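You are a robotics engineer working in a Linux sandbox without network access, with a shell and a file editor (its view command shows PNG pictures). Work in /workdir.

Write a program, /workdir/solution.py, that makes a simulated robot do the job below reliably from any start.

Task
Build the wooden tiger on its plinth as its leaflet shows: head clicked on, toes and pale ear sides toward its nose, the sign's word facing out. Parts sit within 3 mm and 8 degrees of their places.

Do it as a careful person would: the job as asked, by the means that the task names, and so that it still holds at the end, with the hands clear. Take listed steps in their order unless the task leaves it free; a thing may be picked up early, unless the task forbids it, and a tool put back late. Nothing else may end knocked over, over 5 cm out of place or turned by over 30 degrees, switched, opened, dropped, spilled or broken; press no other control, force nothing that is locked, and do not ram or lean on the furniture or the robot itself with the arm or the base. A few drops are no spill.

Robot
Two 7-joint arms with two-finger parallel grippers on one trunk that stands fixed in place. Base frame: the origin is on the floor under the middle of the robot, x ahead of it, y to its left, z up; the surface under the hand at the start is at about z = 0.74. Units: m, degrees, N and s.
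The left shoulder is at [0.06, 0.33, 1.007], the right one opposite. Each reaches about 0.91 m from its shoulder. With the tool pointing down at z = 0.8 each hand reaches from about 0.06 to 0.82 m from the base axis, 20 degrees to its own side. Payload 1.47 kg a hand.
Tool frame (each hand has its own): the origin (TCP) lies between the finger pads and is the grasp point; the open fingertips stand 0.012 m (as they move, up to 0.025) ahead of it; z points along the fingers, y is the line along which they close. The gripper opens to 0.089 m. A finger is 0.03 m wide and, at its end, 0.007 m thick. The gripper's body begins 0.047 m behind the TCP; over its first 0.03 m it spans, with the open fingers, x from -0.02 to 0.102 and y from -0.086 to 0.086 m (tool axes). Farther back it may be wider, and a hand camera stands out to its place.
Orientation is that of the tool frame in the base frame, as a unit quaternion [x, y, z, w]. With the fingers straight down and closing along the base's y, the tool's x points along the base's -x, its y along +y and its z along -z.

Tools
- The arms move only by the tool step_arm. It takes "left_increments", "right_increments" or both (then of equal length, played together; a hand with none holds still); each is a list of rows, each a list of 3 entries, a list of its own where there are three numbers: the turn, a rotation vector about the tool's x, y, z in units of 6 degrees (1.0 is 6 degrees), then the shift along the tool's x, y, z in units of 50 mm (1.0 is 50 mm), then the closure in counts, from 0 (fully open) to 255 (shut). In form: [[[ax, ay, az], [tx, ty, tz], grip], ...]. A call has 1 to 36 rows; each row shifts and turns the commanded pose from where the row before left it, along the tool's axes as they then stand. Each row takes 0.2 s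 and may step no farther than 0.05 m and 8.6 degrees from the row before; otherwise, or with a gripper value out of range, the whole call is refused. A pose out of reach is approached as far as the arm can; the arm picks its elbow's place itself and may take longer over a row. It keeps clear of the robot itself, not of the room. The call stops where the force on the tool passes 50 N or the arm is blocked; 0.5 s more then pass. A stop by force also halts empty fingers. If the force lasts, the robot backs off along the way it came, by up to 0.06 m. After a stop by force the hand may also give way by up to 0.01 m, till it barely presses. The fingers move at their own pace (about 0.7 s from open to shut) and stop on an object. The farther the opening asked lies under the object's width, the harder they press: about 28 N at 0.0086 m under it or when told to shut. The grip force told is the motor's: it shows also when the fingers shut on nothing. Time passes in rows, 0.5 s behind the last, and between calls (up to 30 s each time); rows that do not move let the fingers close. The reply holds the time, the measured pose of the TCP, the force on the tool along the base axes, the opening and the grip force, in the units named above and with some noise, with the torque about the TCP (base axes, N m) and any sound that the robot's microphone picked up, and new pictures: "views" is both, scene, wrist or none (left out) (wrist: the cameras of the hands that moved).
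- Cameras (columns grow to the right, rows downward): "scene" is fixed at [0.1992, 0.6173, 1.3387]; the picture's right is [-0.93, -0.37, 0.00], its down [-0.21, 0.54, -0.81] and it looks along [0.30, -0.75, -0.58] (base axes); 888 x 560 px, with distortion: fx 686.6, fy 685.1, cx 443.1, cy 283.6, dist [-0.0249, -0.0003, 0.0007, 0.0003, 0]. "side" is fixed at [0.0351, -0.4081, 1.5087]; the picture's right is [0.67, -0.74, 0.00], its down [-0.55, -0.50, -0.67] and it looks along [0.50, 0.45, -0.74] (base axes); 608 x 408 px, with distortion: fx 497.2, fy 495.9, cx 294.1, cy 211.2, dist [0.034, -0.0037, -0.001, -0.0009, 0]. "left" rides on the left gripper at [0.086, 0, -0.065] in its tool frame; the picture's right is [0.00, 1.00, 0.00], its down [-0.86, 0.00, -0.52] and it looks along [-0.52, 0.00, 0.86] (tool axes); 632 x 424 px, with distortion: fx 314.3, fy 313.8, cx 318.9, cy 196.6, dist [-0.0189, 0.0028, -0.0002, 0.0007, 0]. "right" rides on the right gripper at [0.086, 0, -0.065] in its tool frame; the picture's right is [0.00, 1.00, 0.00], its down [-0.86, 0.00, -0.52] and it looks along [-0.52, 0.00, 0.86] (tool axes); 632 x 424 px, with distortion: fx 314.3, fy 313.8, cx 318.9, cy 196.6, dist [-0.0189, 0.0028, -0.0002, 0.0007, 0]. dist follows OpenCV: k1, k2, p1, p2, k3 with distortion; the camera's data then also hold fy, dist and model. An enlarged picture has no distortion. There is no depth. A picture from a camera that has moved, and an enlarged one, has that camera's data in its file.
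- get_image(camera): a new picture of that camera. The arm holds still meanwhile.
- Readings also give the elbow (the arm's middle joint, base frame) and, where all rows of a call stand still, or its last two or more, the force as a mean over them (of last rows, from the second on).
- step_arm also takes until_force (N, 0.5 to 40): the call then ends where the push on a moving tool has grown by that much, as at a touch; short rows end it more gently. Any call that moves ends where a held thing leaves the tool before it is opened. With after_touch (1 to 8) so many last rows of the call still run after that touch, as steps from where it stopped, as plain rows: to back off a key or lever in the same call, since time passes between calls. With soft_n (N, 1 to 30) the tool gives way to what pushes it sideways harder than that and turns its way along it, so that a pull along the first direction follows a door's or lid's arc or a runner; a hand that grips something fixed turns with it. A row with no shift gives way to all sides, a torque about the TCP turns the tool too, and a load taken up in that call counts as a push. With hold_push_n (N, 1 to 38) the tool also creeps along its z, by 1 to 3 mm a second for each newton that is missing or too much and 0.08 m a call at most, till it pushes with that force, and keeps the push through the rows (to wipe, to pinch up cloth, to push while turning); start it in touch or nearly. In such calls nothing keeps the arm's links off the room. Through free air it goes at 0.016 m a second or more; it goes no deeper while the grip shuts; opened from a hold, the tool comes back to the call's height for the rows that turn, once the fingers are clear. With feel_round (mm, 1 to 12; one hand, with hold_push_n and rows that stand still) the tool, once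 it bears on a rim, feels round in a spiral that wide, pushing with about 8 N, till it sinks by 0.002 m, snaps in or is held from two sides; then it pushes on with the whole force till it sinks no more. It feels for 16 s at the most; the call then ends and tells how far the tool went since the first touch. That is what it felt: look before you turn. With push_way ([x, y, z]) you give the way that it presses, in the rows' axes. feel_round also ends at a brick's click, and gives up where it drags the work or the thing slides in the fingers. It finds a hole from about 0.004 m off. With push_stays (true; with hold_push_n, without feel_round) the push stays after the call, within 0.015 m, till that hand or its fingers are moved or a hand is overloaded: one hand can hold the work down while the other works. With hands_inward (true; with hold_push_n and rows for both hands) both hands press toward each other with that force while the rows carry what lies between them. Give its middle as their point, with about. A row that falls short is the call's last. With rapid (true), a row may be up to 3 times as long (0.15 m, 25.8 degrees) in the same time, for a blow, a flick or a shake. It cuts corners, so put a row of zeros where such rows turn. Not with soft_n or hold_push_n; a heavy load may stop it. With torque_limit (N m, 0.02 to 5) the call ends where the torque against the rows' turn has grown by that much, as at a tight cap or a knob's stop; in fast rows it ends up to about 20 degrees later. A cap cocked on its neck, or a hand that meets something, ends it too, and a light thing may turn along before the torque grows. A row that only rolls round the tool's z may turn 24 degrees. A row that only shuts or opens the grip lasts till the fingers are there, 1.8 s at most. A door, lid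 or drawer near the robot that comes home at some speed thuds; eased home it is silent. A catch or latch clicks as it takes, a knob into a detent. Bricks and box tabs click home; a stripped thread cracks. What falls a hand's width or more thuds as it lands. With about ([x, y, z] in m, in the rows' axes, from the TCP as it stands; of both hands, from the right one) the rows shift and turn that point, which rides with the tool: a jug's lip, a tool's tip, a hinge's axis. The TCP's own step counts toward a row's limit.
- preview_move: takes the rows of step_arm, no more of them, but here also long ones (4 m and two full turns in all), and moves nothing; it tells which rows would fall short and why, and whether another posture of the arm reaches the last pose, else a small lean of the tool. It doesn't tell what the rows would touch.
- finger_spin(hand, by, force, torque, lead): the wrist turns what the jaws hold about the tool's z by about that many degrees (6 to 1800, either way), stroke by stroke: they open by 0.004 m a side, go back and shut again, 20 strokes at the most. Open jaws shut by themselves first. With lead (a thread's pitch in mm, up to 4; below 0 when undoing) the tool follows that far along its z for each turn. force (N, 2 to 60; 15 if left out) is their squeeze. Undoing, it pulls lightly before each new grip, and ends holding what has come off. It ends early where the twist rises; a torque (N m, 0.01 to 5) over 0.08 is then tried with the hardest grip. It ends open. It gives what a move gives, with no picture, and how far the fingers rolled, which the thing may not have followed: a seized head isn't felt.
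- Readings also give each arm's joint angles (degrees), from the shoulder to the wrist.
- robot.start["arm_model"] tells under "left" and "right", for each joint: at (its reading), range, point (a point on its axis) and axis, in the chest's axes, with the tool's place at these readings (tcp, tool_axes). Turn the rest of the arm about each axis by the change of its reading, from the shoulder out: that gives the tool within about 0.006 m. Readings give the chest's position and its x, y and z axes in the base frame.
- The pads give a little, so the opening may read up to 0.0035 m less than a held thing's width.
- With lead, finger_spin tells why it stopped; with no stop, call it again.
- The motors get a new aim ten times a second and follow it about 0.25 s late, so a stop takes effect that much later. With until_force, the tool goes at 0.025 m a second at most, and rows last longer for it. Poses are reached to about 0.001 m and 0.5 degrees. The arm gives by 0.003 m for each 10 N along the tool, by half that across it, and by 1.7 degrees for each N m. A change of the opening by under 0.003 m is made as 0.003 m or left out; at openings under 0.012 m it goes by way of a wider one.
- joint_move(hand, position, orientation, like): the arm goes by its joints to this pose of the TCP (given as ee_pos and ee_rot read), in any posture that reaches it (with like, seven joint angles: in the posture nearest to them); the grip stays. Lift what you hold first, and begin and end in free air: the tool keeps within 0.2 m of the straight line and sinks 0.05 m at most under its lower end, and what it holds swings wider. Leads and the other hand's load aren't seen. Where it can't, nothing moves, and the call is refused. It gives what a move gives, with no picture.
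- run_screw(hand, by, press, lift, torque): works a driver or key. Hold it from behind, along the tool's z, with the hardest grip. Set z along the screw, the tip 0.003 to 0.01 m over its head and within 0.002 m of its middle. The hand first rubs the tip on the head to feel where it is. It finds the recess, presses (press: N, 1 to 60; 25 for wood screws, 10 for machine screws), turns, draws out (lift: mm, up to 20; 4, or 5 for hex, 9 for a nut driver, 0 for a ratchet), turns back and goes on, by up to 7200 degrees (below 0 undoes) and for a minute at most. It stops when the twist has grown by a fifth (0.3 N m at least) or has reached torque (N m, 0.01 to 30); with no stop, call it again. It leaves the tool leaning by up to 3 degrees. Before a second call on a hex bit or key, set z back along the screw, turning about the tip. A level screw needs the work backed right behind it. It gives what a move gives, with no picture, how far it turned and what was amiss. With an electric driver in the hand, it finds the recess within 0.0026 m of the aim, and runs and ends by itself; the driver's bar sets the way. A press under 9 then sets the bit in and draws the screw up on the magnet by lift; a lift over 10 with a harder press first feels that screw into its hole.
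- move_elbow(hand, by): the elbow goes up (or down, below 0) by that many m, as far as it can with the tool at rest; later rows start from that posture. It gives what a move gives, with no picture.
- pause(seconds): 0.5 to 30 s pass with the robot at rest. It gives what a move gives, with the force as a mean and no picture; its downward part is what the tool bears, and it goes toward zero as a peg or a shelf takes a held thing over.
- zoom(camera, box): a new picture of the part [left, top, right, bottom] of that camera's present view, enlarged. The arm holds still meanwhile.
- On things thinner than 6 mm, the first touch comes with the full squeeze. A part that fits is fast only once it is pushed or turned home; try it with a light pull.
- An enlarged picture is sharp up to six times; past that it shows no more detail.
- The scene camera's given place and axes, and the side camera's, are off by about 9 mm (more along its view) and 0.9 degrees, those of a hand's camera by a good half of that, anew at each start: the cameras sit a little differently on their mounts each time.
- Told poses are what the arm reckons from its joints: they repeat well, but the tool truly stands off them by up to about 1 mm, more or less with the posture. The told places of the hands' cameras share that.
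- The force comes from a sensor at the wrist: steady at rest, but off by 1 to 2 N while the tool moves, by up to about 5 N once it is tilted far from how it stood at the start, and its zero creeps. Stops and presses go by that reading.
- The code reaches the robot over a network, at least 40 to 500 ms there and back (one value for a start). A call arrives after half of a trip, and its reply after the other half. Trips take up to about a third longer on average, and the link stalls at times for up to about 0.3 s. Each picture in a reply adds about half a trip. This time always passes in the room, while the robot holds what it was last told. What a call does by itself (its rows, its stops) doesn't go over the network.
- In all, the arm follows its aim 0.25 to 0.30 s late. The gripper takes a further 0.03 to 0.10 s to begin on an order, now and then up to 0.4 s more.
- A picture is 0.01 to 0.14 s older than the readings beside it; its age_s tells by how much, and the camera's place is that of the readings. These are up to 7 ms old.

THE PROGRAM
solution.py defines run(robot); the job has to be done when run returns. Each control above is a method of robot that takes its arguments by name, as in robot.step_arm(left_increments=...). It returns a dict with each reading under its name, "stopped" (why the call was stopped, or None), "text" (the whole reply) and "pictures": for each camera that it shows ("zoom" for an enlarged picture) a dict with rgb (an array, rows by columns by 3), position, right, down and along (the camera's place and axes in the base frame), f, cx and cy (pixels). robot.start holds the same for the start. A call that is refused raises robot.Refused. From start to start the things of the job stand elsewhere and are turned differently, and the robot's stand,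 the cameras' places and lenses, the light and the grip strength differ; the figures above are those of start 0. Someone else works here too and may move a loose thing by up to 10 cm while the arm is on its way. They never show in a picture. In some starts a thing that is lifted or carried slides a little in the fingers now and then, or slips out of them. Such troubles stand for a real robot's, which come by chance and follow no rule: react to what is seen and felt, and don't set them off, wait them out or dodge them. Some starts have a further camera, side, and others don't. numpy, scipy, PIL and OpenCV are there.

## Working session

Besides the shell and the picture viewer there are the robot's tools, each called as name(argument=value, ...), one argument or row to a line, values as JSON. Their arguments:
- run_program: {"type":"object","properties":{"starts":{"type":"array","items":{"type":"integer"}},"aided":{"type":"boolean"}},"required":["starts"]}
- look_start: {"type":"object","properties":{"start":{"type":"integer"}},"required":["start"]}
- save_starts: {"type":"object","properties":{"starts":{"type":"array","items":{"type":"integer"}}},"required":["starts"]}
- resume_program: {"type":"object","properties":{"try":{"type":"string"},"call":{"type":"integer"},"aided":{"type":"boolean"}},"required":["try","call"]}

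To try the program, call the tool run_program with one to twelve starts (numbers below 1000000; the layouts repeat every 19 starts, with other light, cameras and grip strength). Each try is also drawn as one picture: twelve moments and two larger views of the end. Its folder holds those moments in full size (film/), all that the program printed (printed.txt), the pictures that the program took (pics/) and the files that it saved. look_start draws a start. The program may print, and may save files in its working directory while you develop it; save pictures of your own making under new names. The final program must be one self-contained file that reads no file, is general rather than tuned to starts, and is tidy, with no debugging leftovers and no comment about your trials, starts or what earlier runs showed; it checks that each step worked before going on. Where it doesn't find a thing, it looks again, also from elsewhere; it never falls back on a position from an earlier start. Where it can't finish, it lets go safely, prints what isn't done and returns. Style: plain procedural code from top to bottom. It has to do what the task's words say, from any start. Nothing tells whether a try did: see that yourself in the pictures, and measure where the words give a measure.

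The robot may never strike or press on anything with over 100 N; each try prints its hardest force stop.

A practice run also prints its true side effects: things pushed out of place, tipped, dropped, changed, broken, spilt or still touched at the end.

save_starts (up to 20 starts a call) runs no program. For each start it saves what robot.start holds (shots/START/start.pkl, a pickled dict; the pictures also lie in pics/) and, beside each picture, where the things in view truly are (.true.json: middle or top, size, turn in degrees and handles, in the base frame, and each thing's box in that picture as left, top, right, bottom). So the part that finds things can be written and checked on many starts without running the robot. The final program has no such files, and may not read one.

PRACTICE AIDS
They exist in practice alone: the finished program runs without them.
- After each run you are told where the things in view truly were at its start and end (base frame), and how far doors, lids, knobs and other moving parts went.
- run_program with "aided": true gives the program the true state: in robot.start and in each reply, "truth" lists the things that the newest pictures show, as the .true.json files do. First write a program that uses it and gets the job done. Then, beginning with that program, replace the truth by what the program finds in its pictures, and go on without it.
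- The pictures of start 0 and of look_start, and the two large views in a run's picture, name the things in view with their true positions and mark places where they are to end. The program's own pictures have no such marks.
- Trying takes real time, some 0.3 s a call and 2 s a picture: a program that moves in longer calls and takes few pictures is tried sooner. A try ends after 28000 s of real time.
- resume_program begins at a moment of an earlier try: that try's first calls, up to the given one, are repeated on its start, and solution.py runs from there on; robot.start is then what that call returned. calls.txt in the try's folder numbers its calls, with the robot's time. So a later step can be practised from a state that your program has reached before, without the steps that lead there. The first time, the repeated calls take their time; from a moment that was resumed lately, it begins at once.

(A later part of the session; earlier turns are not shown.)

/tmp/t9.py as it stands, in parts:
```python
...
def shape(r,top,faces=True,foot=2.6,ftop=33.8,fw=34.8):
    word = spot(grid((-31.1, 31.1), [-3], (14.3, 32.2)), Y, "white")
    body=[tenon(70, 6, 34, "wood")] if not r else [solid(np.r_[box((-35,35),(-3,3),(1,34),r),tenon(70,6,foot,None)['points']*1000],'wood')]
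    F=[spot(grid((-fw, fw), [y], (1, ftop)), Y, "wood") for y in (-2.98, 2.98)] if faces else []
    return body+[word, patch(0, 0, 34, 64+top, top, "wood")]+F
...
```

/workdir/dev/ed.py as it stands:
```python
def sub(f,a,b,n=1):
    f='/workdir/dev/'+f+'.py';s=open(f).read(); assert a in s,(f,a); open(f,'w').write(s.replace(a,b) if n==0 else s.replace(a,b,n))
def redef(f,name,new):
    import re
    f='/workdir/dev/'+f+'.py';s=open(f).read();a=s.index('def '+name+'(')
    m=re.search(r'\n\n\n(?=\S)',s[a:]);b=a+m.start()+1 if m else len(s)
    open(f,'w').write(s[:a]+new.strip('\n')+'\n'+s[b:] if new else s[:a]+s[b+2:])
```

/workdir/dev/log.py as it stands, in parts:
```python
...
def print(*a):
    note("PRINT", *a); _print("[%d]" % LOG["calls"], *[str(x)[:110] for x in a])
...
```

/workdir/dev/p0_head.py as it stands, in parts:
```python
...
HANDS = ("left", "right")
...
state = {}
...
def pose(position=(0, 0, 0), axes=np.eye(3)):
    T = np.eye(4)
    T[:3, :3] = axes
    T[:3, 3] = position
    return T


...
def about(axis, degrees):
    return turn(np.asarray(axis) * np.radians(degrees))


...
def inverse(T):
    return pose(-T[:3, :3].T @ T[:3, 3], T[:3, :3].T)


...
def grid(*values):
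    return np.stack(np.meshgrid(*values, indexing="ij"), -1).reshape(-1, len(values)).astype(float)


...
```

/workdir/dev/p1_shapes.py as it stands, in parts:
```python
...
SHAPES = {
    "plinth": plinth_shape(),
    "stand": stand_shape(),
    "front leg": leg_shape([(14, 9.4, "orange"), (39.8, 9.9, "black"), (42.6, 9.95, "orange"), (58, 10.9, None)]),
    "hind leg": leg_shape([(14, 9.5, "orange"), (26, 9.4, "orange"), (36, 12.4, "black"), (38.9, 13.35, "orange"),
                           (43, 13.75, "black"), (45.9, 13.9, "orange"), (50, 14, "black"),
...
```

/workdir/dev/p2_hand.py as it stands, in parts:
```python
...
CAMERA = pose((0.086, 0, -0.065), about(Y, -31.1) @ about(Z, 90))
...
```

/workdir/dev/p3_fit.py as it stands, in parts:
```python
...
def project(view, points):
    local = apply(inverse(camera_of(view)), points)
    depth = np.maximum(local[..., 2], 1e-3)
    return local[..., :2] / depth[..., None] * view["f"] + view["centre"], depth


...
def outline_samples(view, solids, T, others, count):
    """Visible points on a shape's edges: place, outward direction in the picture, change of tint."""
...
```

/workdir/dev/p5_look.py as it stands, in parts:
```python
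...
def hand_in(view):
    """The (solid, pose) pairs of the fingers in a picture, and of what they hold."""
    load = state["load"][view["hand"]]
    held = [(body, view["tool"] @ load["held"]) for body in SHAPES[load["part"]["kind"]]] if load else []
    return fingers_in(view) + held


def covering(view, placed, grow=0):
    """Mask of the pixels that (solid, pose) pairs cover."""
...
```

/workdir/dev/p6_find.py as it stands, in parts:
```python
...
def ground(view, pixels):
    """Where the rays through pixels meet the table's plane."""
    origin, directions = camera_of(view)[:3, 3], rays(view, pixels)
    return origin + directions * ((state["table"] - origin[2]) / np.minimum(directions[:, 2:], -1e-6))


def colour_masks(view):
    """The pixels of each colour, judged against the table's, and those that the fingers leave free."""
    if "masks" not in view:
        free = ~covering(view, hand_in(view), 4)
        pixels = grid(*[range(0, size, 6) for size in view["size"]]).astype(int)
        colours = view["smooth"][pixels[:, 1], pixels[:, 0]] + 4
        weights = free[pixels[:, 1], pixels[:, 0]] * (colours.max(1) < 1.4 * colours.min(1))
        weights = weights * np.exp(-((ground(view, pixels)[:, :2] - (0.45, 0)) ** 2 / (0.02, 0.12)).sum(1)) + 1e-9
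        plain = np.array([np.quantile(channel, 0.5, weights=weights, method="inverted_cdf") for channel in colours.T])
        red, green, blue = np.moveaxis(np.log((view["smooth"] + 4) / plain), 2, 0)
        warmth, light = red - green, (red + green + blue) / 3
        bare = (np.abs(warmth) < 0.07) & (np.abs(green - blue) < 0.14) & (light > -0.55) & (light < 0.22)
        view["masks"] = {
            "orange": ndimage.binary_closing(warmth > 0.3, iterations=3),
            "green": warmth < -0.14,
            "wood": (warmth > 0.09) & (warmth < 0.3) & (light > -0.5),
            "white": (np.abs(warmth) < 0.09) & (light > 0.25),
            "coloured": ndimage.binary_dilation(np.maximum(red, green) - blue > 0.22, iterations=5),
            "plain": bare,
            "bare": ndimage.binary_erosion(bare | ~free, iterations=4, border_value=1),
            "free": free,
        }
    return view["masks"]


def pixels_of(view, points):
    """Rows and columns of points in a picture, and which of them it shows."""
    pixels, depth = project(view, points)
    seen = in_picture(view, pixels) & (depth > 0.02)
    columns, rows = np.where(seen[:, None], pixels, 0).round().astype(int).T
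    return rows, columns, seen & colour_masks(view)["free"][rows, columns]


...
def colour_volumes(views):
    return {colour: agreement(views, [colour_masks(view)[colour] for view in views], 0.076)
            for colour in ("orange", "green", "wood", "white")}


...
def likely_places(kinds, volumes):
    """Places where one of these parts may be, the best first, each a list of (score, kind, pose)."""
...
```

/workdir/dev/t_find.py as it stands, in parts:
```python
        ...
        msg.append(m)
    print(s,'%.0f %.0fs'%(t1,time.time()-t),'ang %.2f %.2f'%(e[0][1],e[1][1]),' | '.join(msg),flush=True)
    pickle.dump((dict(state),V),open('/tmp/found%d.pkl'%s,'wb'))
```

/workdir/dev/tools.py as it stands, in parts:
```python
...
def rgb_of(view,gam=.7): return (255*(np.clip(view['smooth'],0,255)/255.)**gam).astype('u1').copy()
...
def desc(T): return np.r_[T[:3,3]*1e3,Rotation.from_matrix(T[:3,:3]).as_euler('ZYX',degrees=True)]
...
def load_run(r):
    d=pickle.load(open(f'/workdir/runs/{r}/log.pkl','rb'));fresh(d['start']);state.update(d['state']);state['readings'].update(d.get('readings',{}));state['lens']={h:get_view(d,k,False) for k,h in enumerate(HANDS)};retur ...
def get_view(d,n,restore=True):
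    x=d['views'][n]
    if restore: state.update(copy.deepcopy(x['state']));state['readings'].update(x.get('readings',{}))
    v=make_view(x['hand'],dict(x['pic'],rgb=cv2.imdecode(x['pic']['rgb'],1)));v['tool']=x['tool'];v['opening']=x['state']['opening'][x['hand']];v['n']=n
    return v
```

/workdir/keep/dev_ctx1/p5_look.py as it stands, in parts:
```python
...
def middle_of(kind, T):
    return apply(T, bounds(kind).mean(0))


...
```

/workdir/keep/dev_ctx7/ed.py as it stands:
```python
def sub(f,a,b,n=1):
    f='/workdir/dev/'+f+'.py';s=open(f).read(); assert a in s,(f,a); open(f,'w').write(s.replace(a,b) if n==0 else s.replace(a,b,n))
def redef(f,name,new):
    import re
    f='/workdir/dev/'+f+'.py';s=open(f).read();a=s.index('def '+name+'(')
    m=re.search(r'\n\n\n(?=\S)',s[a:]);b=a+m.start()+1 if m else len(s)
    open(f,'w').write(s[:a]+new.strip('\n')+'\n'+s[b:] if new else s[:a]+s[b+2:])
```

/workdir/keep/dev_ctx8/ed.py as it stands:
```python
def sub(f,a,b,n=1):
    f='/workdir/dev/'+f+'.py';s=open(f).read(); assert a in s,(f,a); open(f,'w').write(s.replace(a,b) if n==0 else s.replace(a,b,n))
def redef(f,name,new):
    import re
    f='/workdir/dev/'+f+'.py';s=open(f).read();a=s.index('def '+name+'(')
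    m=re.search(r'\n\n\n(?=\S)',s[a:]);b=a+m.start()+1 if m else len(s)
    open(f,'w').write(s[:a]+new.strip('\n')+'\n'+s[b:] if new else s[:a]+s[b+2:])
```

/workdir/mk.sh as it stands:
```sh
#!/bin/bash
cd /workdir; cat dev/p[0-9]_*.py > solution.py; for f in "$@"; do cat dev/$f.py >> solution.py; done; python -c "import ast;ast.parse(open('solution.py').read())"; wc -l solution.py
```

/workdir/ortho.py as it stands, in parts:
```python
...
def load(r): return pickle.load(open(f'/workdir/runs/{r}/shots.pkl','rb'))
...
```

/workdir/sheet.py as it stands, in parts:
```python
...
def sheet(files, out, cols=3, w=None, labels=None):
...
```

View /workdir/pics/a.png

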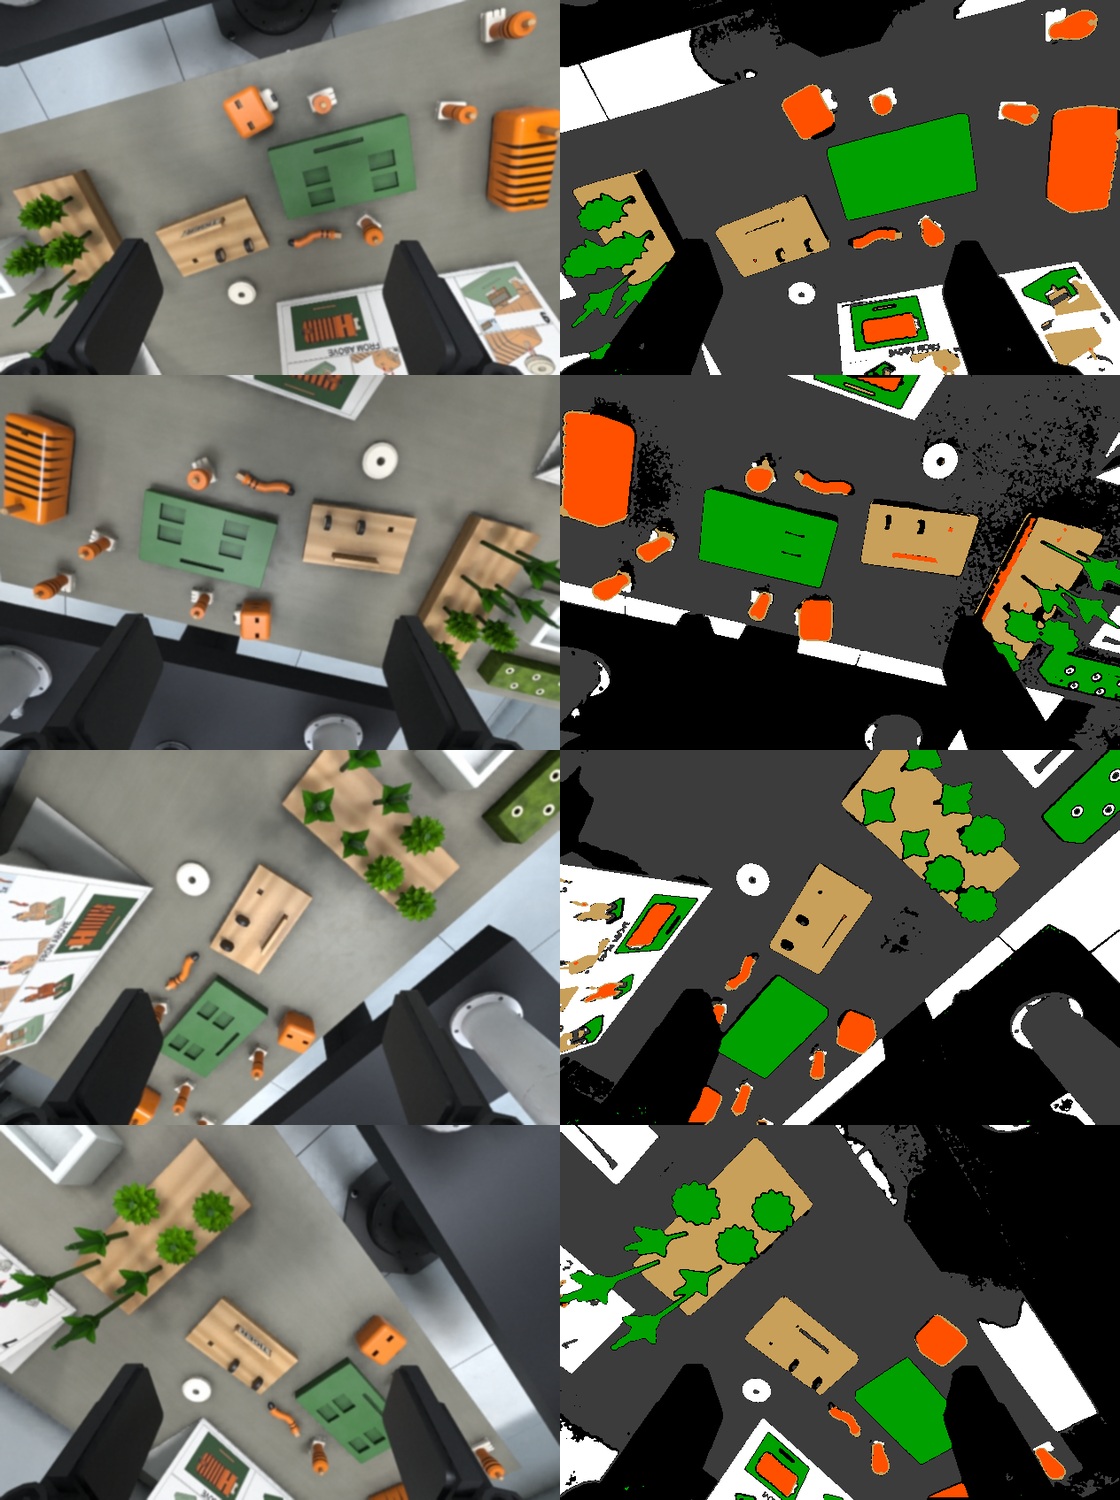

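```bash
cd /workdir; export OMP_NUM_THREADS=1 OPENBLAS_NUM_THREADS=1; sed -n '/^def calibrate/,$p' dev/p5_look.py; cat > /tmp/w2.py <<'EOF'
exec(open('/workdir/dev/env.py').read())
d=load_run(sys.argv[1]);get_view(d,10);V=[get_view(d,n,False) for n in range(2,10)]
for h in HANDS: print(h,desc(inverse(CAMERA)@state['camera'][h]))
ims=[]
items=[('ruff',pose((.623,-.203,.74))),('stand',pose((.503,-.214,.74),about(Z,-82))),('plinth',pose((.438,.012,.74),about(Z,-90))),('head',pose((.32,-.088,.74),about(Z,-76))@pose((.0075,0,0)))]
for v in V:
    im=rgb_of(v,1)
    for k,T in items:
        pl=outline_samples(v,SHAPES[k],T,[],300)[0]
        for p in project(v,pl)[0]: cv2.circle(im,tuple(int(c) for c in p),1,(255,0,255),-1)
    ims.append(im)
sheet(ims,'/workdir/pics/a.png',2,632,['']*len(ims))
vol=colour_volumes(V)
for g in (['stand'],['ruff']):
    print([(round(p[0][0],2),(middle_of(*p[0][1:])*1e3).round()) for p in likely_places(g,vol)[:8]])
EOF
python /tmp/w2.py 033_start161
```

```text
def calibrate(views, parts, reach):
    """Adjust the cameras' mounts, the table's height and the parts' places till all pictures agree.

    The open fingers show in each picture and fix where the cameras sit on the hands.
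    Each picture's own pose may give by as much as the arm's reckoning is off.
    """
    sigma = np.r_[[0.005, 0.005, 0.01, 0.015, 0.015, 0.015] * 2, 0.002,
                  ([0.0007] * 3 + [0.0026] * 3) * len(views), [0.02, 0.02, 0.2] * len(parts)]
    blocks = np.cumsum([12, 1, 6 * len(views)])
    moved, pads = np.zeros(len(sigma)), pad_shape(OPEN)
    pairs = [(i, k) for i, view in enumerate(views) for k, part in enumerate(parts)
             if shown(view, part["kind"], part["pose"]) > 0.6]
    for window in reaches(reach):
        rows = []
        for i, k in pairs + [(i, None) for i in range(len(views))]:
            view, camera = views[i], camera_of(views[i])
            if k is None:
                places, ways, offset, weight = edge_offsets(view, pads, view["tool"], fingers_in(view)[2:], window / 2)
            else:
                kind, T = parts[k]["kind"], parts[k]["pose"]
                hidden = hand_in(view) + neighbours(kind, T, parts[k])
                places, ways, offset, weight = edge_offsets(view, SHAPES[kind], T, hidden, window, 400)
            slope = np.zeros((len(places), len(sigma)))
            mounts, table, own, placing = np.split(slope, blocks, 1)
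            way, first = ways @ camera[:3, :3], 6 * HANDS.index(view["hand"])
            mounts[:, first:first + 6] = -np.c_[way, np.cross(apply(inverse(camera), places), way)]
            if k is not None:
                table[:, 0] = ways[:, 2]
                own[:, 6 * i:6 * i + 6] = -np.c_[ways, np.cross(places - view["tool"][:3, 3], ways)]
                placing[:, 3 * k:3 * k + 3] = np.c_[ways[:, :2], np.cross(places - T[:3, 3], ways)[:, 2]]
            rows.append((slope, offset, weight * (0.5 if k is None else 0.1)))
        step = solve(*map(np.concatenate, zip(*rows)), max(window / 2, 0.0005), np.diag(sigma ** -2), -moved)
        moved += step
        mounts, table, own, placing = np.split(step, blocks)
        state["table"] += table[0]
        for hand, twist in zip(HANDS, mounts.reshape(2, 6)):
            state["camera"][hand] = state["camera"][hand] @ pose(twist[:3], turn(twist[3:]))
        for view, twist in zip(views, own.reshape(-1, 6)):
            view["tool"] = nudged(view["tool"], twist, view["tool"][:3, 3])
        for part, (x, y, yaw) in zip(parts, placing.reshape(-1, 3)):
            part["pose"] = nudged(part["pose"], np.array([x, y, table[0], 0, 0, yaw]), part["pose"][:3, 3])
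left [-1.23 -0.42 13.62 -0.25  0.7   0.12]
right [ 4.87 -1.07  3.22 -0.33 -0.44  0.09]
[(np.float64(0.53), array([ 512., -436.,  746.])), (np.float64(0.49), array([ 536., -256.,  746.])), (np.float64(0.49), array([ 548., -452.,  746.])), (np.float64(0.48), array([ 492., -272.,  746.])), (np.float64(0.47), array([ 504., -216.,  746.])), (np.float64(0.44), array([ 484., -420.,  746.])), (np.float64(0.42), array([ 540., -420.,  746.])), (np.float64(0.4), array([ 464., -444.,  746.]))]
[(np.float64(0.73), array([ 236., -424.,  745.])), (np.float64(0.49), array([ 756., -444.,  745.])), (np.float64(0.47), array([808., -44., 745.])), (np.float64(0.44), array([ 620., -208.,  745.])), (np.float64(0.43), array([ 676., -452.,  745.])), (np.float64(0.41), array([ 252., -452.,  745.])), (np.float64(0.38), array([ 244., -348.,  745.])), (np.float64(0.37), array([ 236., -392.,  745.]))]
```

View /workdir/pics/a.png

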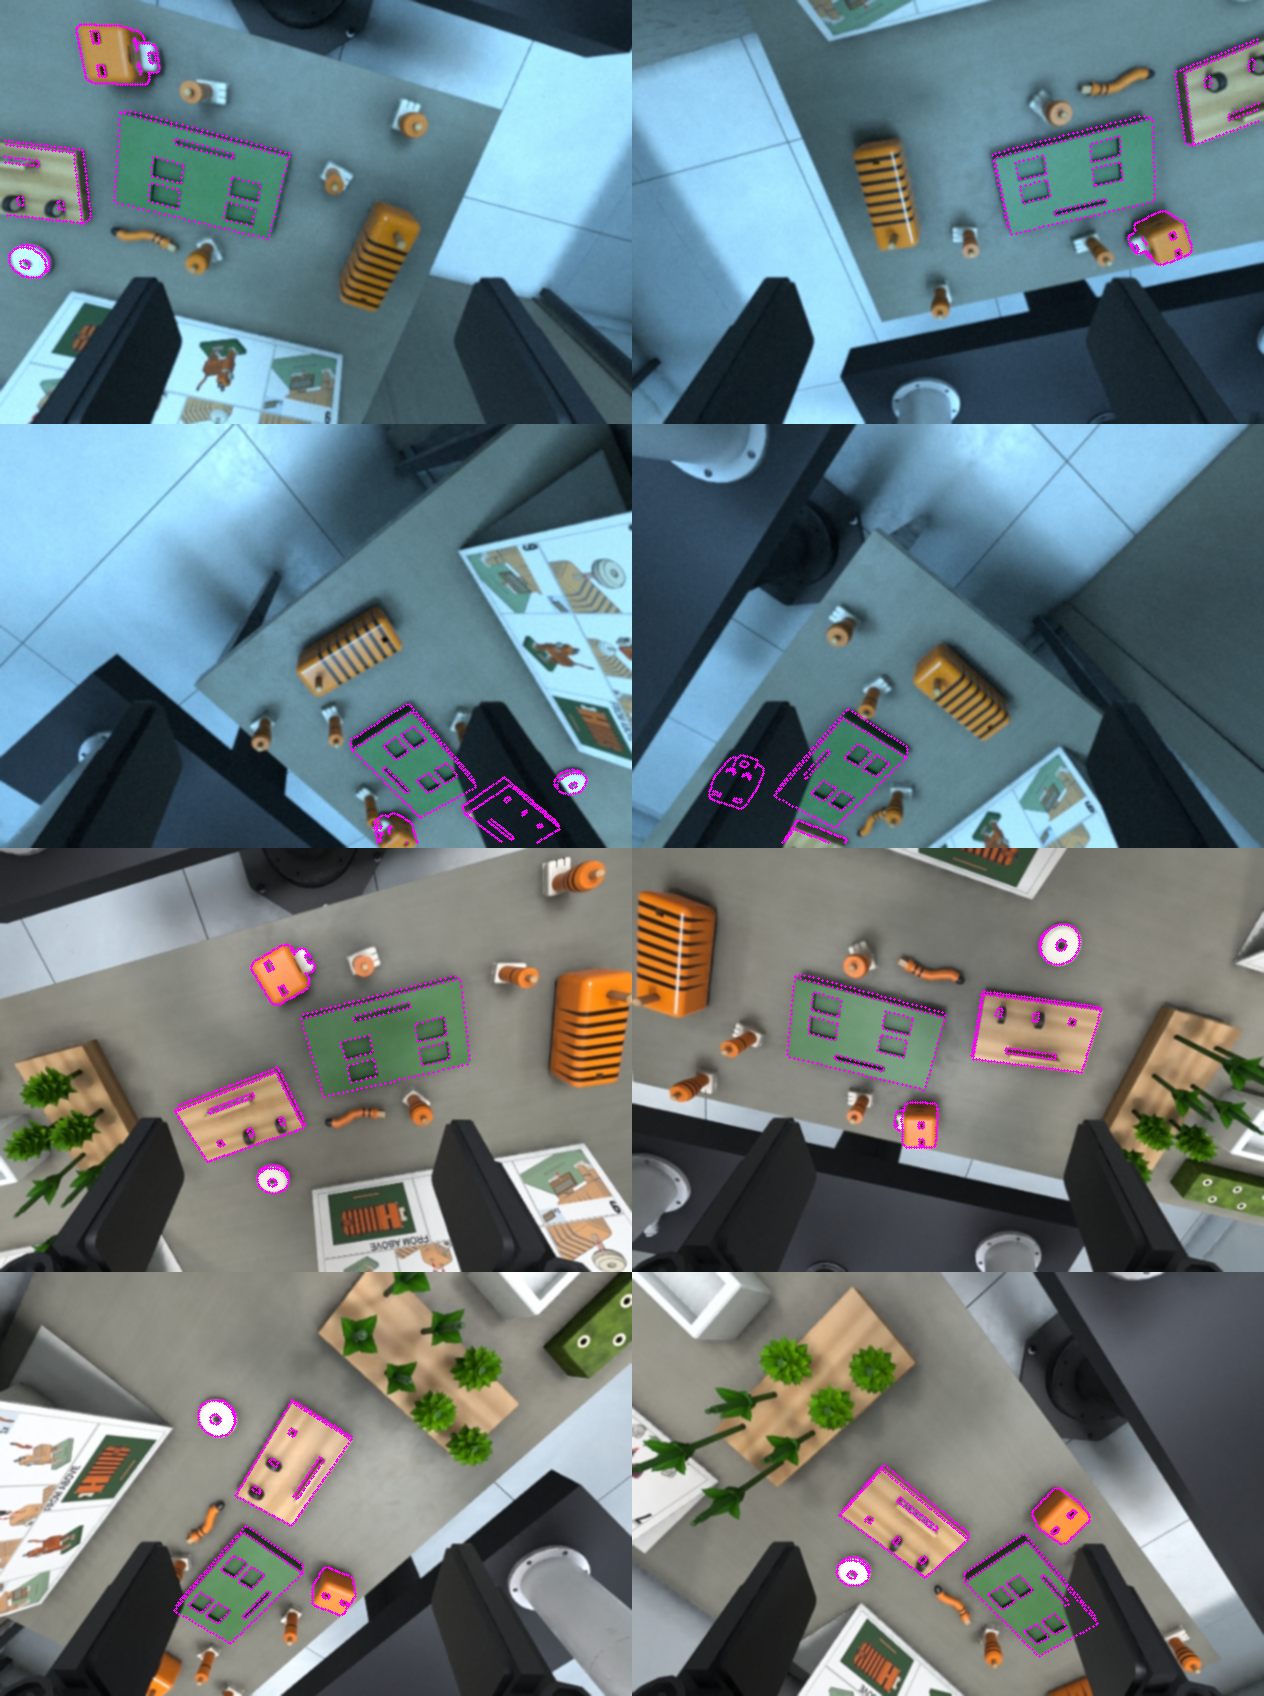

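```bash
cd /workdir; export OMP_NUM_THREADS=1 OPENBLAS_NUM_THREADS=1; cat > /tmp/w3.py <<'EOF'
exec(open('/workdir/dev/env.py').read())
import re
def plain_of(view):
    free = ~covering(view, hand_in(view), 4)
    pixels = grid(*[range(0, size, 6) for size in view["size"]]).astype(int)
    colours = view["smooth"][pixels[:, 1], pixels[:, 0]] + 4
    weights = free[pixels[:, 1], pixels[:, 0]] * (colours.max(1) < 1.4 * colours.min(1))
    weights = weights * np.exp(-((ground(view, pixels)[:, :2] - (0.45, 0)) ** 2 / (0.02, 0.12)).sum(1)) + 1e-9
    return np.array([np.quantile(channel, 0.5, weights=weights, method="inverted_cdf") for channel in colours.T])
d=load_run(sys.argv[1]);get_view(d,10);V=[get_view(d,n,False) for n in range(2,10)]
ims=[]
for v in V:
    pl=plain_of(v);print('plain',pl.round(),end=' ')
    for nm,P in (('ruff',(.623,-.19,.755)),('stand',(.503,-.17,.756)),('table',(.42,-.13,.74)),('table2',(.4,.25,.74))):
        r,c,s=pixels_of(v,np.array([P]));print(nm,v['smooth'][r,c].round()[0] if s[0] else None,end=' ')
    print()
for v in V[:4]:
    m=colour_masks(v)
    o=np.zeros_like(rgb_of(v,1));o[m['plain']]=(60,60,60);o[m['wood']]=(200,160,90);o[m['white']]=255;o[m['orange']]=(255,80,0);o[m['green']]=(0,160,0);ims.append(o)
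sheet(ims,'/workdir/pics/a.png',2,560,['']*len(ims))
EOF
python /tmp/w3.py 033_start161
```

```text
plain [127. 140. 126.] ruff [194. 254. 255.] stand [161. 180. 156.] table [101. 138. 148.] table2 [ 68.  94. 102.] 
plain [121. 139. 132.] ruff None stand [158. 177. 157.] table [104. 142. 152.] table2 [174. 131.  55.] 
plain [109. 121. 119.] ruff [191. 247. 250.] stand None table [104. 141. 151.] table2 [187. 154.  98.] 
plain [ 97. 113. 106.] ruff None stand None table None table2 [ 85. 115. 126.] 
plain [137. 137. 128.] ruff [243. 238. 226.] stand [197. 164. 123.] table [116. 117. 109.] table2 [121. 119. 110.] 
plain [129. 136. 124.] ruff [245. 243. 234.] stand [190. 162. 130.] table [156. 158. 153.] table2 [117. 112. 102.] 
plain [150. 150. 139.] ruff [255. 255. 255.] stand [240. 203. 163.] table [155. 155. 146.] table2 [124. 122. 113.] 
plain [140. 140. 130.] ruff [255. 255. 255.] stand [220. 185. 140.] table [143. 143. 133.] table2 None 
```

View /workdir/pics/a.png

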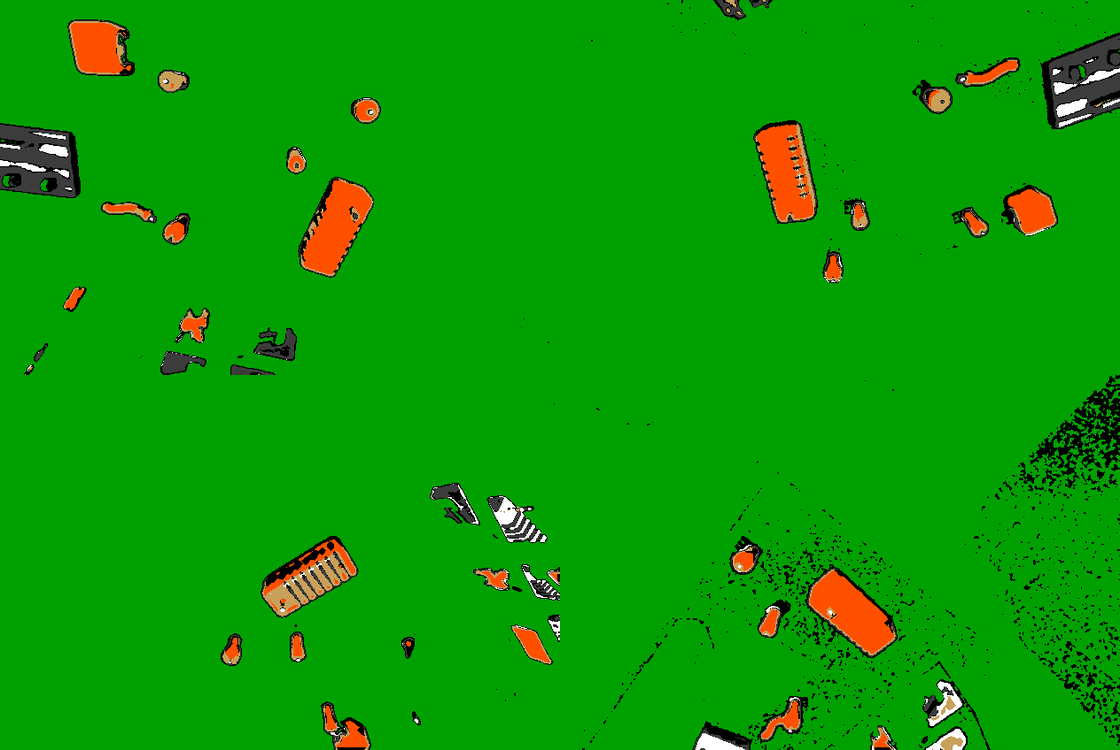

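```bash
cd /workdir/dev; export OMP_NUM_THREADS=1 OPENBLAS_NUM_THREADS=1; PYTHONPATH=. python - <<'EOF'
from ed import *
sub('p6_find','''def colour_masks(view):
    """The pixels of each colour, judged against the table's, and those that the fingers leave free."""
    if "masks" not in view:
        free = ~covering(view, hand_in(view), 4)
        pixels = grid(*[range(0, size, 6) for size in view["size"]]).astype(int)
        colours = view["smooth"][pixels[:, 1], pixels[:, 0]] + 4
        weights = free[pixels[:, 1], pixels[:, 0]] * (colours.max(1) < 1.4 * colours.min(1))
        weights = weights * np.exp(-((ground(view, pixels)[:, :2] - (0.45, 0)) ** 2 / (0.02, 0.12)).sum(1)) + 1e-9
        plain = np.array([np.quantile(channel, 0.5, weights=weights, method="inverted_cdf") for channel in colours.T])
        red, green, blue = np.moveaxis(np.log((view["smooth"] + 4) / plain), 2, 0)
''','''def median_of(rows, weights):
    return np.array([np.quantile(column, 0.5, weights=weights + 1e-9, method="inverted_cdf") for column in rows.T])


def table_colour(view, free):
    """The table's colour in a picture, whatever the camera's cast: that of the usual tint in front of the robot."""
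    pixels = grid(*[range(0, size, 6) for size in view["size"]]).astype(int)
    colours, weights = (values[pixels[:, 1], pixels[:, 0]] for values in (view["smooth"] + 4, free))
    weights = weights * np.exp(-((ground(view, pixels)[:, :2] - (0.45, 0)) ** 2 / (0.02, 0.12)).sum(1))
    tints = np.diff(np.log(colours))
    return median_of(colours, weights * (np.abs(tints - median_of(tints, weights)).max(1) < 0.1))


def colour_masks(view):
    """The pixels of each colour, judged against the table's, and those that the fingers leave free."""
    if "masks" not in view:
        free = ~covering(view, hand_in(view), 4)
        red, green, blue = np.moveaxis(np.log((view["smooth"] + 4) / table_colour(view, free)), 2, 0)
''')
EOF
cd ..; cat > dev/t_cast.py <<'EOF'
exec(open('/workdir/dev/env.py').read())
def old(view,free):
    pixels = grid(*[range(0, size, 6) for size in view["size"]]).astype(int)
    colours = view["smooth"][pixels[:, 1], pixels[:, 0]] + 4
    weights = free[pixels[:, 1], pixels[:, 0]] * (colours.max(1) < 1.4 * colours.min(1))
    weights = weights * np.exp(-((ground(view, pixels)[:, :2] - (0.45, 0)) ** 2 / (0.02, 0.12)).sum(1)) + 1e-9
    return np.array([np.quantile(channel, 0.5, weights=weights, method="inverted_cdf") for channel in colours.T])
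rows=[]
for f in sorted(glob.glob('/workdir/runs/0[23]*/log.pkl')):
    r=f.split('/')[-2]
    try:
        d=load_run(r);get_view(d,10);V=[get_view(d,n,False) for n in range(2,10)]
    except Exception as e: print(r,repr(e)[:60]);continue
    A=[];B=[]
    for v in V:
        free=~covering(v,hand_in(v),4);A.append(old(v,free));B.append(table_colour(v,free))
    A,B=np.array(A),np.array(B);dt=np.abs(np.diff(np.log(A/B))).max();dl=np.abs(np.log(A/B).mean(1)).max()
    for k in (0,4):
        t=np.diff(np.log(B[k:k+4]));rows.append((r,k,*np.median(t,0),np.ptp(t,0).max(),B[k:k+4].mean(),B[k:k+4].max()))
    if dt>.03 or dl>.06: print(r,'%.2f %.2f'%(dt,dl),flush=True)
a=np.array([x[2:] for x in rows]);print(len(a));print(np.quantile(a,[0,.02,.1,.5,.9,.98,1],axis=0))
for c in (0,1,3):
    o=np.argsort(a[:,c]);print([(rows[i][0],rows[i][1],round(a[i,c],2)) for i in np.r_[o[:3],o[-3:]]])
EOF
timeout 560 python dev/t_cast.py
```

```text
020_start20 0.04 0.01
020_start21 0.04 0.02
020_start22 0.03 0.12
020_start23 0.05 0.01
020_start25 0.05 0.01
021_start28 0.05 0.01
021_start30 0.06 0.02
021_start36 0.05 0.02
021_start46 0.03 0.01
021_start50 0.04 0.01
021_start56 0.05 0.02
022_start101 0.04 0.01
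022_start104 0.06 0.02
022_start106 0.04 0.01
022_start107 0.06 0.02
023_start111 0.05 0.02
023_start113 0.04 0.02
023_start114 0.04 0.01
023_start115 0.04 0.01
024_start116 0.04 0.01
024_start117 0.04 0.01
024_start120 0.06 0.03
024_start122 0.03 0.01
025_start117 0.03 0.01
025_start125 0.05 0.01
025_start126 0.07 0.02
030_start148 0.04 0.02
030_start150 0.04 0.01
030_start152 0.05 0.02
033_start159 0.03 0.01
033_start161 0.20 0.16
033_start163 0.05 0.01
033_start164 0.07 0.02
120
[[ -0.13  -0.23   0.    59.74  71.84]
 [ -0.09  -0.23   0.01  90.93 101.17]
 [ -0.07  -0.2    0.01  96.09 107.98]
 [ -0.03  -0.13   0.01 113.5  129.11]
 [  0.02  -0.09   0.01 134.14 151.28]
 [  0.04  -0.06   0.02 144.83 166.39]
 [  0.3    0.08   0.02 148.09 168.09]]
[('020_start22', 4, np.float32(-0.13)), ('030_start149', 4, np.float32(-0.1)), ('033_start162', 0, np.float32(-0.09)), ('030_start147', 4, np.float32(0.04)), ('022_start107', 4, np.float32(0.05)), ('033_start161', 0, np.float32(0.3))]
[('030_start149', 4, np.float32(-0.23)), ('024_start123', 4, np.float32(-0.23)), ('020_start22', 4, np.float32(-0.23)), ('022_start107', 0, np.float32(-0.05)), ('022_start107', 4, np.float32(-0.04)), ('033_start161', 0, np.float32(0.08))]
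[('030_start149', 4, np.float32(59.74)), ('025_start127', 0, np.float32(85.47)), ('025_start125', 0, np.float32(90.57)), ('022_start101', 4, np.float32(146.58)), ('030_start147', 0, np.float32(147.21)), ('022_start103', 0, np.float32(148.09))]
```

```bash
cd /workdir; cat dev/p3_fit.py
```

```text
# ---------------------------------------------------------------- fitting shapes to pictures

# Redness, greenness and darkness that each colour has against the bare table.
TINTS = {"orange": (1, 0, 0), "wood": (0.5, 0, 0), "green": (-0.2, 1, 0), "white": (0, 0, -0.2),
         "black": (0, 0, 1), "hole": (0.6, 0, 1), "pocket": (-0.2, 1, 0), "bore": (0, 0, 0), None: (0, 0, 0)}


def camera_of(view):
    """The camera's pose in the base frame."""
    return view["tool"] @ state["camera"][view["hand"]]


def project(view, points):
    local = apply(inverse(camera_of(view)), points)
    depth = np.maximum(local[..., 2], 1e-3)
    return local[..., :2] / depth[..., None] * view["f"] + view["centre"], depth


def rays(view, pixels):
    """Directions through pixels, scaled to unit depth."""
    flat = (np.asarray(pixels, float) - view["centre"]) / view["f"]
    return np.c_[flat, np.ones(len(flat))] @ camera_of(view)[:3, :3].T


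def in_picture(view, pixels, margin=0):
    return ((pixels >= margin) & (pixels <= view["size"] - 1 - margin)).all(-1)


def first_hits(view, pixels, placed):
    """For each pixel the index and depth of the nearest of the (solid, pose) pairs, or -1."""
    origin, directions = camera_of(view)[:3, 3], rays(view, pixels)
    index, depth = np.full(len(pixels), -1), np.full(len(pixels), np.inf)
    for k, (body, T) in enumerate(placed):
        outline = project(view, apply(T, body["points"]))[0]
        near = np.flatnonzero(((pixels >= outline.min(0)) & (pixels <= outline.max(0))).all(1))
        if not len(near):
            continue
        normals = body["planes"][:, :3] @ T[:3, :3].T
        outside = normals @ (origin - T[:3, 3]) + body["planes"][:, 3]
        slope = directions[near] @ normals.T
        cross = -outside / np.where(np.abs(slope) < 1e-12, 1e-12, slope)
        enter = np.where(slope < 0, cross, 0).max(1)
        leave = np.where(slope >= 0, cross, np.inf).min(1)
        hit = (enter < leave) & (enter < depth[near])
        index[near[hit]], depth[near[hit]] = k, enter[hit]
    return index, depth


def outline_samples(view, solids, T, others, count):
    """Visible points on a shape's edges: place, outward direction in the picture, change of tint."""
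    loops = []
    for body in solids:
        points = apply(T, body["points"])
        pixels = project(view, points)[0]
        order = cv2.convexHull(pixels.astype(np.float32), returnPoints=False)[:, 0]
        order = np.r_[order, order[0]]
        steps = np.diff(pixels[order], axis=0)
        loops.append((points[order], steps, np.r_[0, np.cumsum(np.linalg.norm(steps, axis=1))]))
    spacing = max(2.5, sum(course[-1] for _, _, course in loops) / count)
    places, outward, owner = [], [], []
    for k, (points, steps, course) in enumerate(loops):
        along = np.arange(spacing / 2, course[-1], spacing)
        side = np.searchsorted(course, along) - 1
        length = np.diff(course)[side, None]
        places.append(points[side] + (along - course[side])[:, None] / length * (points[side + 1] - points[side]))
        outward.append(steps[side][:, ::-1] * (1, -1) / length)
        owner.append(np.full(len(along), k))
    places, outward, owner = np.concatenate(places), np.concatenate(outward), np.concatenate(owner)
    pixels, depth = project(view, places)
    placed = [(body, T) for body in solids] + others
    colours = np.array([body["colour"] for body, _ in placed] + [None])
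    marks = np.array([body["mark"] for body, _ in placed] + [False])
    hits, hit_depth = first_hits(view, np.r_[pixels - outward, pixels + 2 * outward], placed)
    inner, outer = np.split(hits, 2)
    behind = hit_depth[len(pixels):] - depth
    keep = in_picture(view, pixels, 4) & (inner == owner) & (behind > -0.002)
    keep &= (colours[outer] != colours[owner]) | marks[owner] | (outer >= len(solids)) | (behind > 0.008)
    tints = np.array([TINTS[colour] for colour in colours], float)
    return places[keep], outward[keep], (tints[owner] - tints[outer])[keep]


def edge_strength(view, pixels, outward, tint, half):
    """How much each step along the outward lines looks like the expected edge."""
    steps = np.arange(-half - 3, half + 4, dtype=float)
    lines = pixels[:, None] + steps[:, None] * outward[:, None]
    across = outward[:, None, ::-1] * (1, -1)
    colour = sum(cv2.remap(view["smooth"], (lines + side * across).astype(np.float32), None, cv2.INTER_LINEAR,
                           borderMode=cv2.BORDER_REPLICATE) for side in (-1.5, 0, 1.5)) / 3
    light = colour.sum(2) + 30
    red, green, blue = np.moveaxis(colour, 2, 0)
    tints = np.stack([(red - green) / light * 4, (2 * green - red - blue) / light * 2, -np.log(light)], 2)
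    change = tints[:, :-6] - tints[:, 6:]
    size = np.linalg.norm(tint, axis=1, keepdims=True)
    agree = np.einsum("nkc,nc->nk", change, tint / np.maximum(size, 1e-6))
    gate = np.where(size > 0.25, np.clip(0.25 + agree * 5, 0.05, 1), 0.8)
    slope = np.linalg.norm(colour[:, 4:-2] - colour[:, 2:-4], axis=2)
    return slope, gate * slope / np.sqrt(light[:, 3:-3]) / 1.5


def edge_offsets(view, solids, T, others, reach, count=900):
    """Where the picture's edges lie against a shape's, within reach (m) of them.

    Gives the points, the way in which each was measured, its offset (m) and its weight.
    """
    places, outward, tint = outline_samples(view, solids, T, others, count)
    if len(places) < 3:
        return np.zeros((0, 3)), np.zeros((0, 3)), np.zeros(0), np.zeros(0)
    pixels, depth = project(view, places)
    window = max(reach * view["f"] / np.median(depth), 2.0)
    half = int(np.ceil(window)) + 1
    slope, strength = edge_strength(view, pixels, outward, tint, half)
    steps = np.arange(1 - half, half)
    peak = (slope[:, 1:-1] >= slope[:, :-2]) & (slope[:, 1:-1] > slope[:, 2:])
    strength = np.minimum(strength[:, 1:-1], 3) * peak
    best = (strength * np.exp(-1.5 * (steps / window) ** 2)).argmax(1)
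    rows = np.arange(len(best))
    before, top, after = (slope[rows, best + k] for k in range(3))
    offset = steps[best] + np.clip(0.5 * (after - before) / np.maximum(2 * top - before - after, 1e-6), -0.5, 0.5)
    weight = np.clip((strength[rows, best] - 0.15) / 0.6, 0, 1)
    axes = camera_of(view)[:3, :3]
    flat = (pixels - view["centre"]) / view["f"]
    ways = np.c_[outward, -(outward * flat).sum(1)] @ axes.T
    return places, ways, offset * depth / view["f"], weight


def reaches(first):
    """Shrinking search distances for a fit."""
    return [max(first * 0.65 ** k, 0.0006) for k in range(3 + int(np.log(first / 0.0006) / np.log(1 / 0.65)))]


def solve(slopes, offsets, weights, scale, stiffness, pull):
    """Robust least squares with a Gaussian prior."""
    step = np.zeros(slopes.shape[1])
    for widen in (4, 2, 1, 1, 1):
        robust = weights / (1 + ((offsets - slopes @ step) / (scale * widen)) ** 2) ** 2 / scale ** 2
        step = np.linalg.solve(slopes.T @ (slopes * robust[:, None]) + stiffness,
                               slopes.T @ (robust * offsets) + stiffness @ pull)
    return step


def prior(shift, degrees, axes=np.eye(3)):
    """Stiffness of a pose that is known to within these amounts along and about the given axes."""
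    sigma = np.r_[np.broadcast_to(shift, 3), np.radians(np.broadcast_to(degrees, 3))]
    both = np.kron(np.eye(2), axes)
    return both @ np.diag(sigma ** -2.0) @ both.T


def fit(solids, sightings, start, stiffness, reach):
    """Refine a pose on the pictures' edges.

    A sighting is (view, frame, others): the pose is sought in that frame, and the
    (solid, pose) pairs of others may hide it.
    """
    middle = corners(solids).mean(0)
    T = start
    for window in reaches(reach):
        centre = apply(T, middle)
        rows = []
        for view, frame, others in sightings:
            places, ways, offset, weight = edge_offsets(view, solids, frame @ T, others, window)
            places, ways = apply(inverse(frame), places), ways @ frame[:3, :3]
            rows.append((np.c_[ways, np.cross(places - centre, ways)], offset, weight * 40 / max(len(weight), 100)))
        pull = np.r_[apply(start, middle) - centre, turn_vector(start[:3, :3] @ T[:3, :3].T)]
        T = nudged(T, solve(*map(np.concatenate, zip(*rows)), window / 2, stiffness, pull), centre)
    return T


def support(view, solids, T, others):
    """The share of a shape's visible edges that a picture bears out, and their length in steps."""
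    _, _, offset, weight = edge_offsets(view, solids, T, others, 0.0006, np.inf)
    pixel = project(view, T[:3, 3])[1] / view["f"]
    found = (np.abs(offset) < 0.0003 + 0.6 * pixel) * np.minimum(2 * weight, 1)
    return found.sum() / max(len(found), 40), len(found)
```

```bash
cd /workdir; export OMP_NUM_THREADS=1 OPENBLAS_NUM_THREADS=1; cat > /tmp/w4.py <<'EOF'
# noise and sharpness of each logged camera
exec(open('/workdir/dev/env.py').read())
rows=[]
for f in sorted(glob.glob('/workdir/runs/0[123]*/log.pkl')):
    r=f.split('/')[-2]
    try: d=pickle.load(open(f,'rb'));assert len(d['views'])>10
    except Exception: continue
    for k in (2,6):
        try: im=cv2.imdecode(d['views'][k]['pic']['rgb'],1).astype('f4')
        except Exception: continue
        g=im.mean(2);hp=g-cv2.GaussianBlur(g,(0,0),2);med=np.median(im[100:300,150:480].reshape(-1,3),0)
        noise=np.median(np.abs(hp))*1.48
        s1=cv2.GaussianBlur(g,(0,0),.7);s2=cv2.GaussianBlur(g,(0,0),2.5)
        m=lambda s:np.quantile(np.hypot(cv2.Sobel(s,-1,1,0),cv2.Sobel(s,-1,0,1)),.995)
        rows.append((r,k,noise,m(s1)/m(s2),med.mean(),*np.diff(np.log(med)),np.quantile(g,.02),(im.max(2)>253).mean()))
a=np.array([x[2:] for x in rows]);print(len(a),'noise sharp mean t1 t2 black sat');print(np.quantile(a,[0,.02,.1,.5,.9,.98,1],axis=0))
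for c in range(a.shape[1]):
    o=np.argsort(a[:,c]);print(c,[(rows[i][0][4:],rows[i][1],round(float(a[i,c]),2)) for i in np.r_[o[:3],o[-3:]]])
EOF
python /tmp/w4.py; ls shots | wc -l
```

```text
192 noise sharp mean t1 t2 black sat
[[  1.01   1.79  45.33  -0.09  -0.37   5.     0.  ]
 [  1.05   1.83  71.    -0.08  -0.34  11.33   0.  ]
 [  1.25   1.91  80.37  -0.04  -0.31  13.67   0.  ]
 [  1.88   2.12  94.     0.01  -0.24  18.     0.  ]
 [  2.63   2.35 111.27   0.06  -0.18  25.     0.01]
 [  3.16   2.42 122.39   0.09  -0.14  28.24   0.05]
 [  3.23   2.46 137.     0.36  -0.02  36.33   0.11]]
0 [('start127', 2, 1.01), ('start121', 2, 1.02), ('start121', 2, 1.03), ('start29', 6, 3.19), ('start104', 6, 3.23), ('start109', 6, 3.23)]
1 [('start103', 2, 1.79), ('start108', 2, 1.79), ('start31', 6, 1.8), ('start23', 6, 2.44), ('start118', 6, 2.45), ('start30', 6, 2.46)]
2 [('start149', 6, 45.33), ('start127', 2, 65.67), ('start8', 6, 70.67), ('start115', 6, 123.33), ('start18', 2, 137.0), ('start18', 2, 137.0)]
3 [('start22', 6, -0.09), ('start5', 6, -0.09), ('start5', 6, -0.09), ('start148', 2, 0.1), ('start101', 2, 0.12), ('start161', 2, 0.36)]
4 [('start12', 2, -0.37), ('start12', 2, -0.37), ('start149', 6, -0.37), ('start107', 6, -0.13), ('start33', 2, -0.11), ('start161', 2, -0.02)]
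5 [('start149', 6, 5.0), ('start152', 2, 11.0), ('start8', 6, 11.33), ('start101', 6, 30.0), ('start18', 2, 32.33), ('start18', 2, 36.33)]
6 [('start2', 2, 0.0), ('start10', 2, 0.0), ('start13', 2, 0.0), ('start18', 2, 0.08), ('start18', 2, 0.08), ('start161', 2, 0.11)]
19
```

```bash
cd /workdir; ./mk.sh
```

```text
2246 solution.py
```

save_starts(
  starts=[1000,1001,1002,1003,1004,1005,1006,1007,1008,1009,1010,1011,1012,1013,1014,1015,1016,1017,1018,1019],
)

```text
shots/1000: start.pkl, pics/000_scene.true.json, pics/000_right.true.json, pics/000_left.true.json, pics/000_side.true.json
shots/1001: start.pkl, pics/000_scene.true.json, pics/000_right.true.json, pics/000_left.true.json, pics/000_side.true.json
shots/1002: start.pkl, pics/000_scene.true.json, pics/000_right.true.json, pics/000_left.true.json, pics/000_side.true.json
shots/1003: start.pkl, pics/000_scene.true.json, pics/000_right.true.json, pics/000_left.true.json, pics/000_side.true.json
shots/1004: start.pkl, pics/000_scene.true.json, pics/000_right.true.json, pics/000_left.true.json, pics/000_side.true.json
shots/1005: start.pkl, pics/000_scene.true.json, pics/000_right.true.json, pics/000_left.true.json, pics/000_side.true.json
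shots/1006: start.pkl, pics/000_scene.true.json, pics/000_right.true.json, pics/000_left.true.json, pics/000_side.true.json
shots/1007: start.pkl, pics/000_scene.true.json, pics/000_right.true.json, pics/000_left.true.json, pics/000_side.true.json
shots/1008: start.pkl, pics/000_scene.true.json, pics/000_right.true.json, pics/000_left.true.json, pics/000_side.true.json
shots/1009: start.pkl, pics/000_scene.true.json, pics/000_right.true.json, pics/000_left.true.json, pics/000_side.true.json
shots/1010: start.pkl, pics/000_scene.true.json, pics/000_right.true.json, pics/000_left.true.json, pics/000_side.true.json
shots/1011: start.pkl, pics/000_scene.true.json, pics/000_right.true.json, pics/000_left.true.json, pics/000_side.true.json
shots/1012: start.pkl, pics/000_scene.true.json, pics/000_right.true.json, pics/000_left.true.json, pics/000_side.true.json
shots/1013: start.pkl, pics/000_scene.true.json, pics/000_right.true.json, pics/000_left.true.json, pics/000_side.true.json
shots/1014: start.pkl, pics/000_scene.true.json, pics/000_right.true.json, pics/000_left.true.json, pics/000_side.true.json
shots/1015: start.pkl, pics/000_scene.true.json, pics/000_right.true.json, pics/000_left.true.json, pics/000_side.true.json
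shots/1016: start.pkl, pics/000_scene.true.json, pics/000_right.true.json, pics/000_left.true.json, pics/000_side.true.json
shots/1017: start.pkl, pics/000_scene.true.json, pics/000_right.true.json, pics/000_left.true.json, pics/000_side.true.json
shots/1018: start.pkl, pics/000_scene.true.json, pics/000_right.true.json, pics/000_left.true.json, pics/000_side.true.json
shots/1019: start.pkl, pics/000_scene.true.json, pics/000_right.true.json, pics/000_left.true.json, pics/000_side.true.json
```

```bash
cd /workdir; ls shots/1000 shots/1000/pics; du -sh shots/1000; df -h . | tail -1
```

```text
shots/1000:
pics
start.pkl

shots/1000/pics:
000_left.json
000_left.png
000_left.true.json
000_right.json
000_right.png
000_right.true.json
000_scene.json
000_scene.png
000_scene.true.json
000_side.json
000_side.png
000_side.true.json
5.5M	shots/1000
/dev/vda        252G   15G   67G  18% /
```

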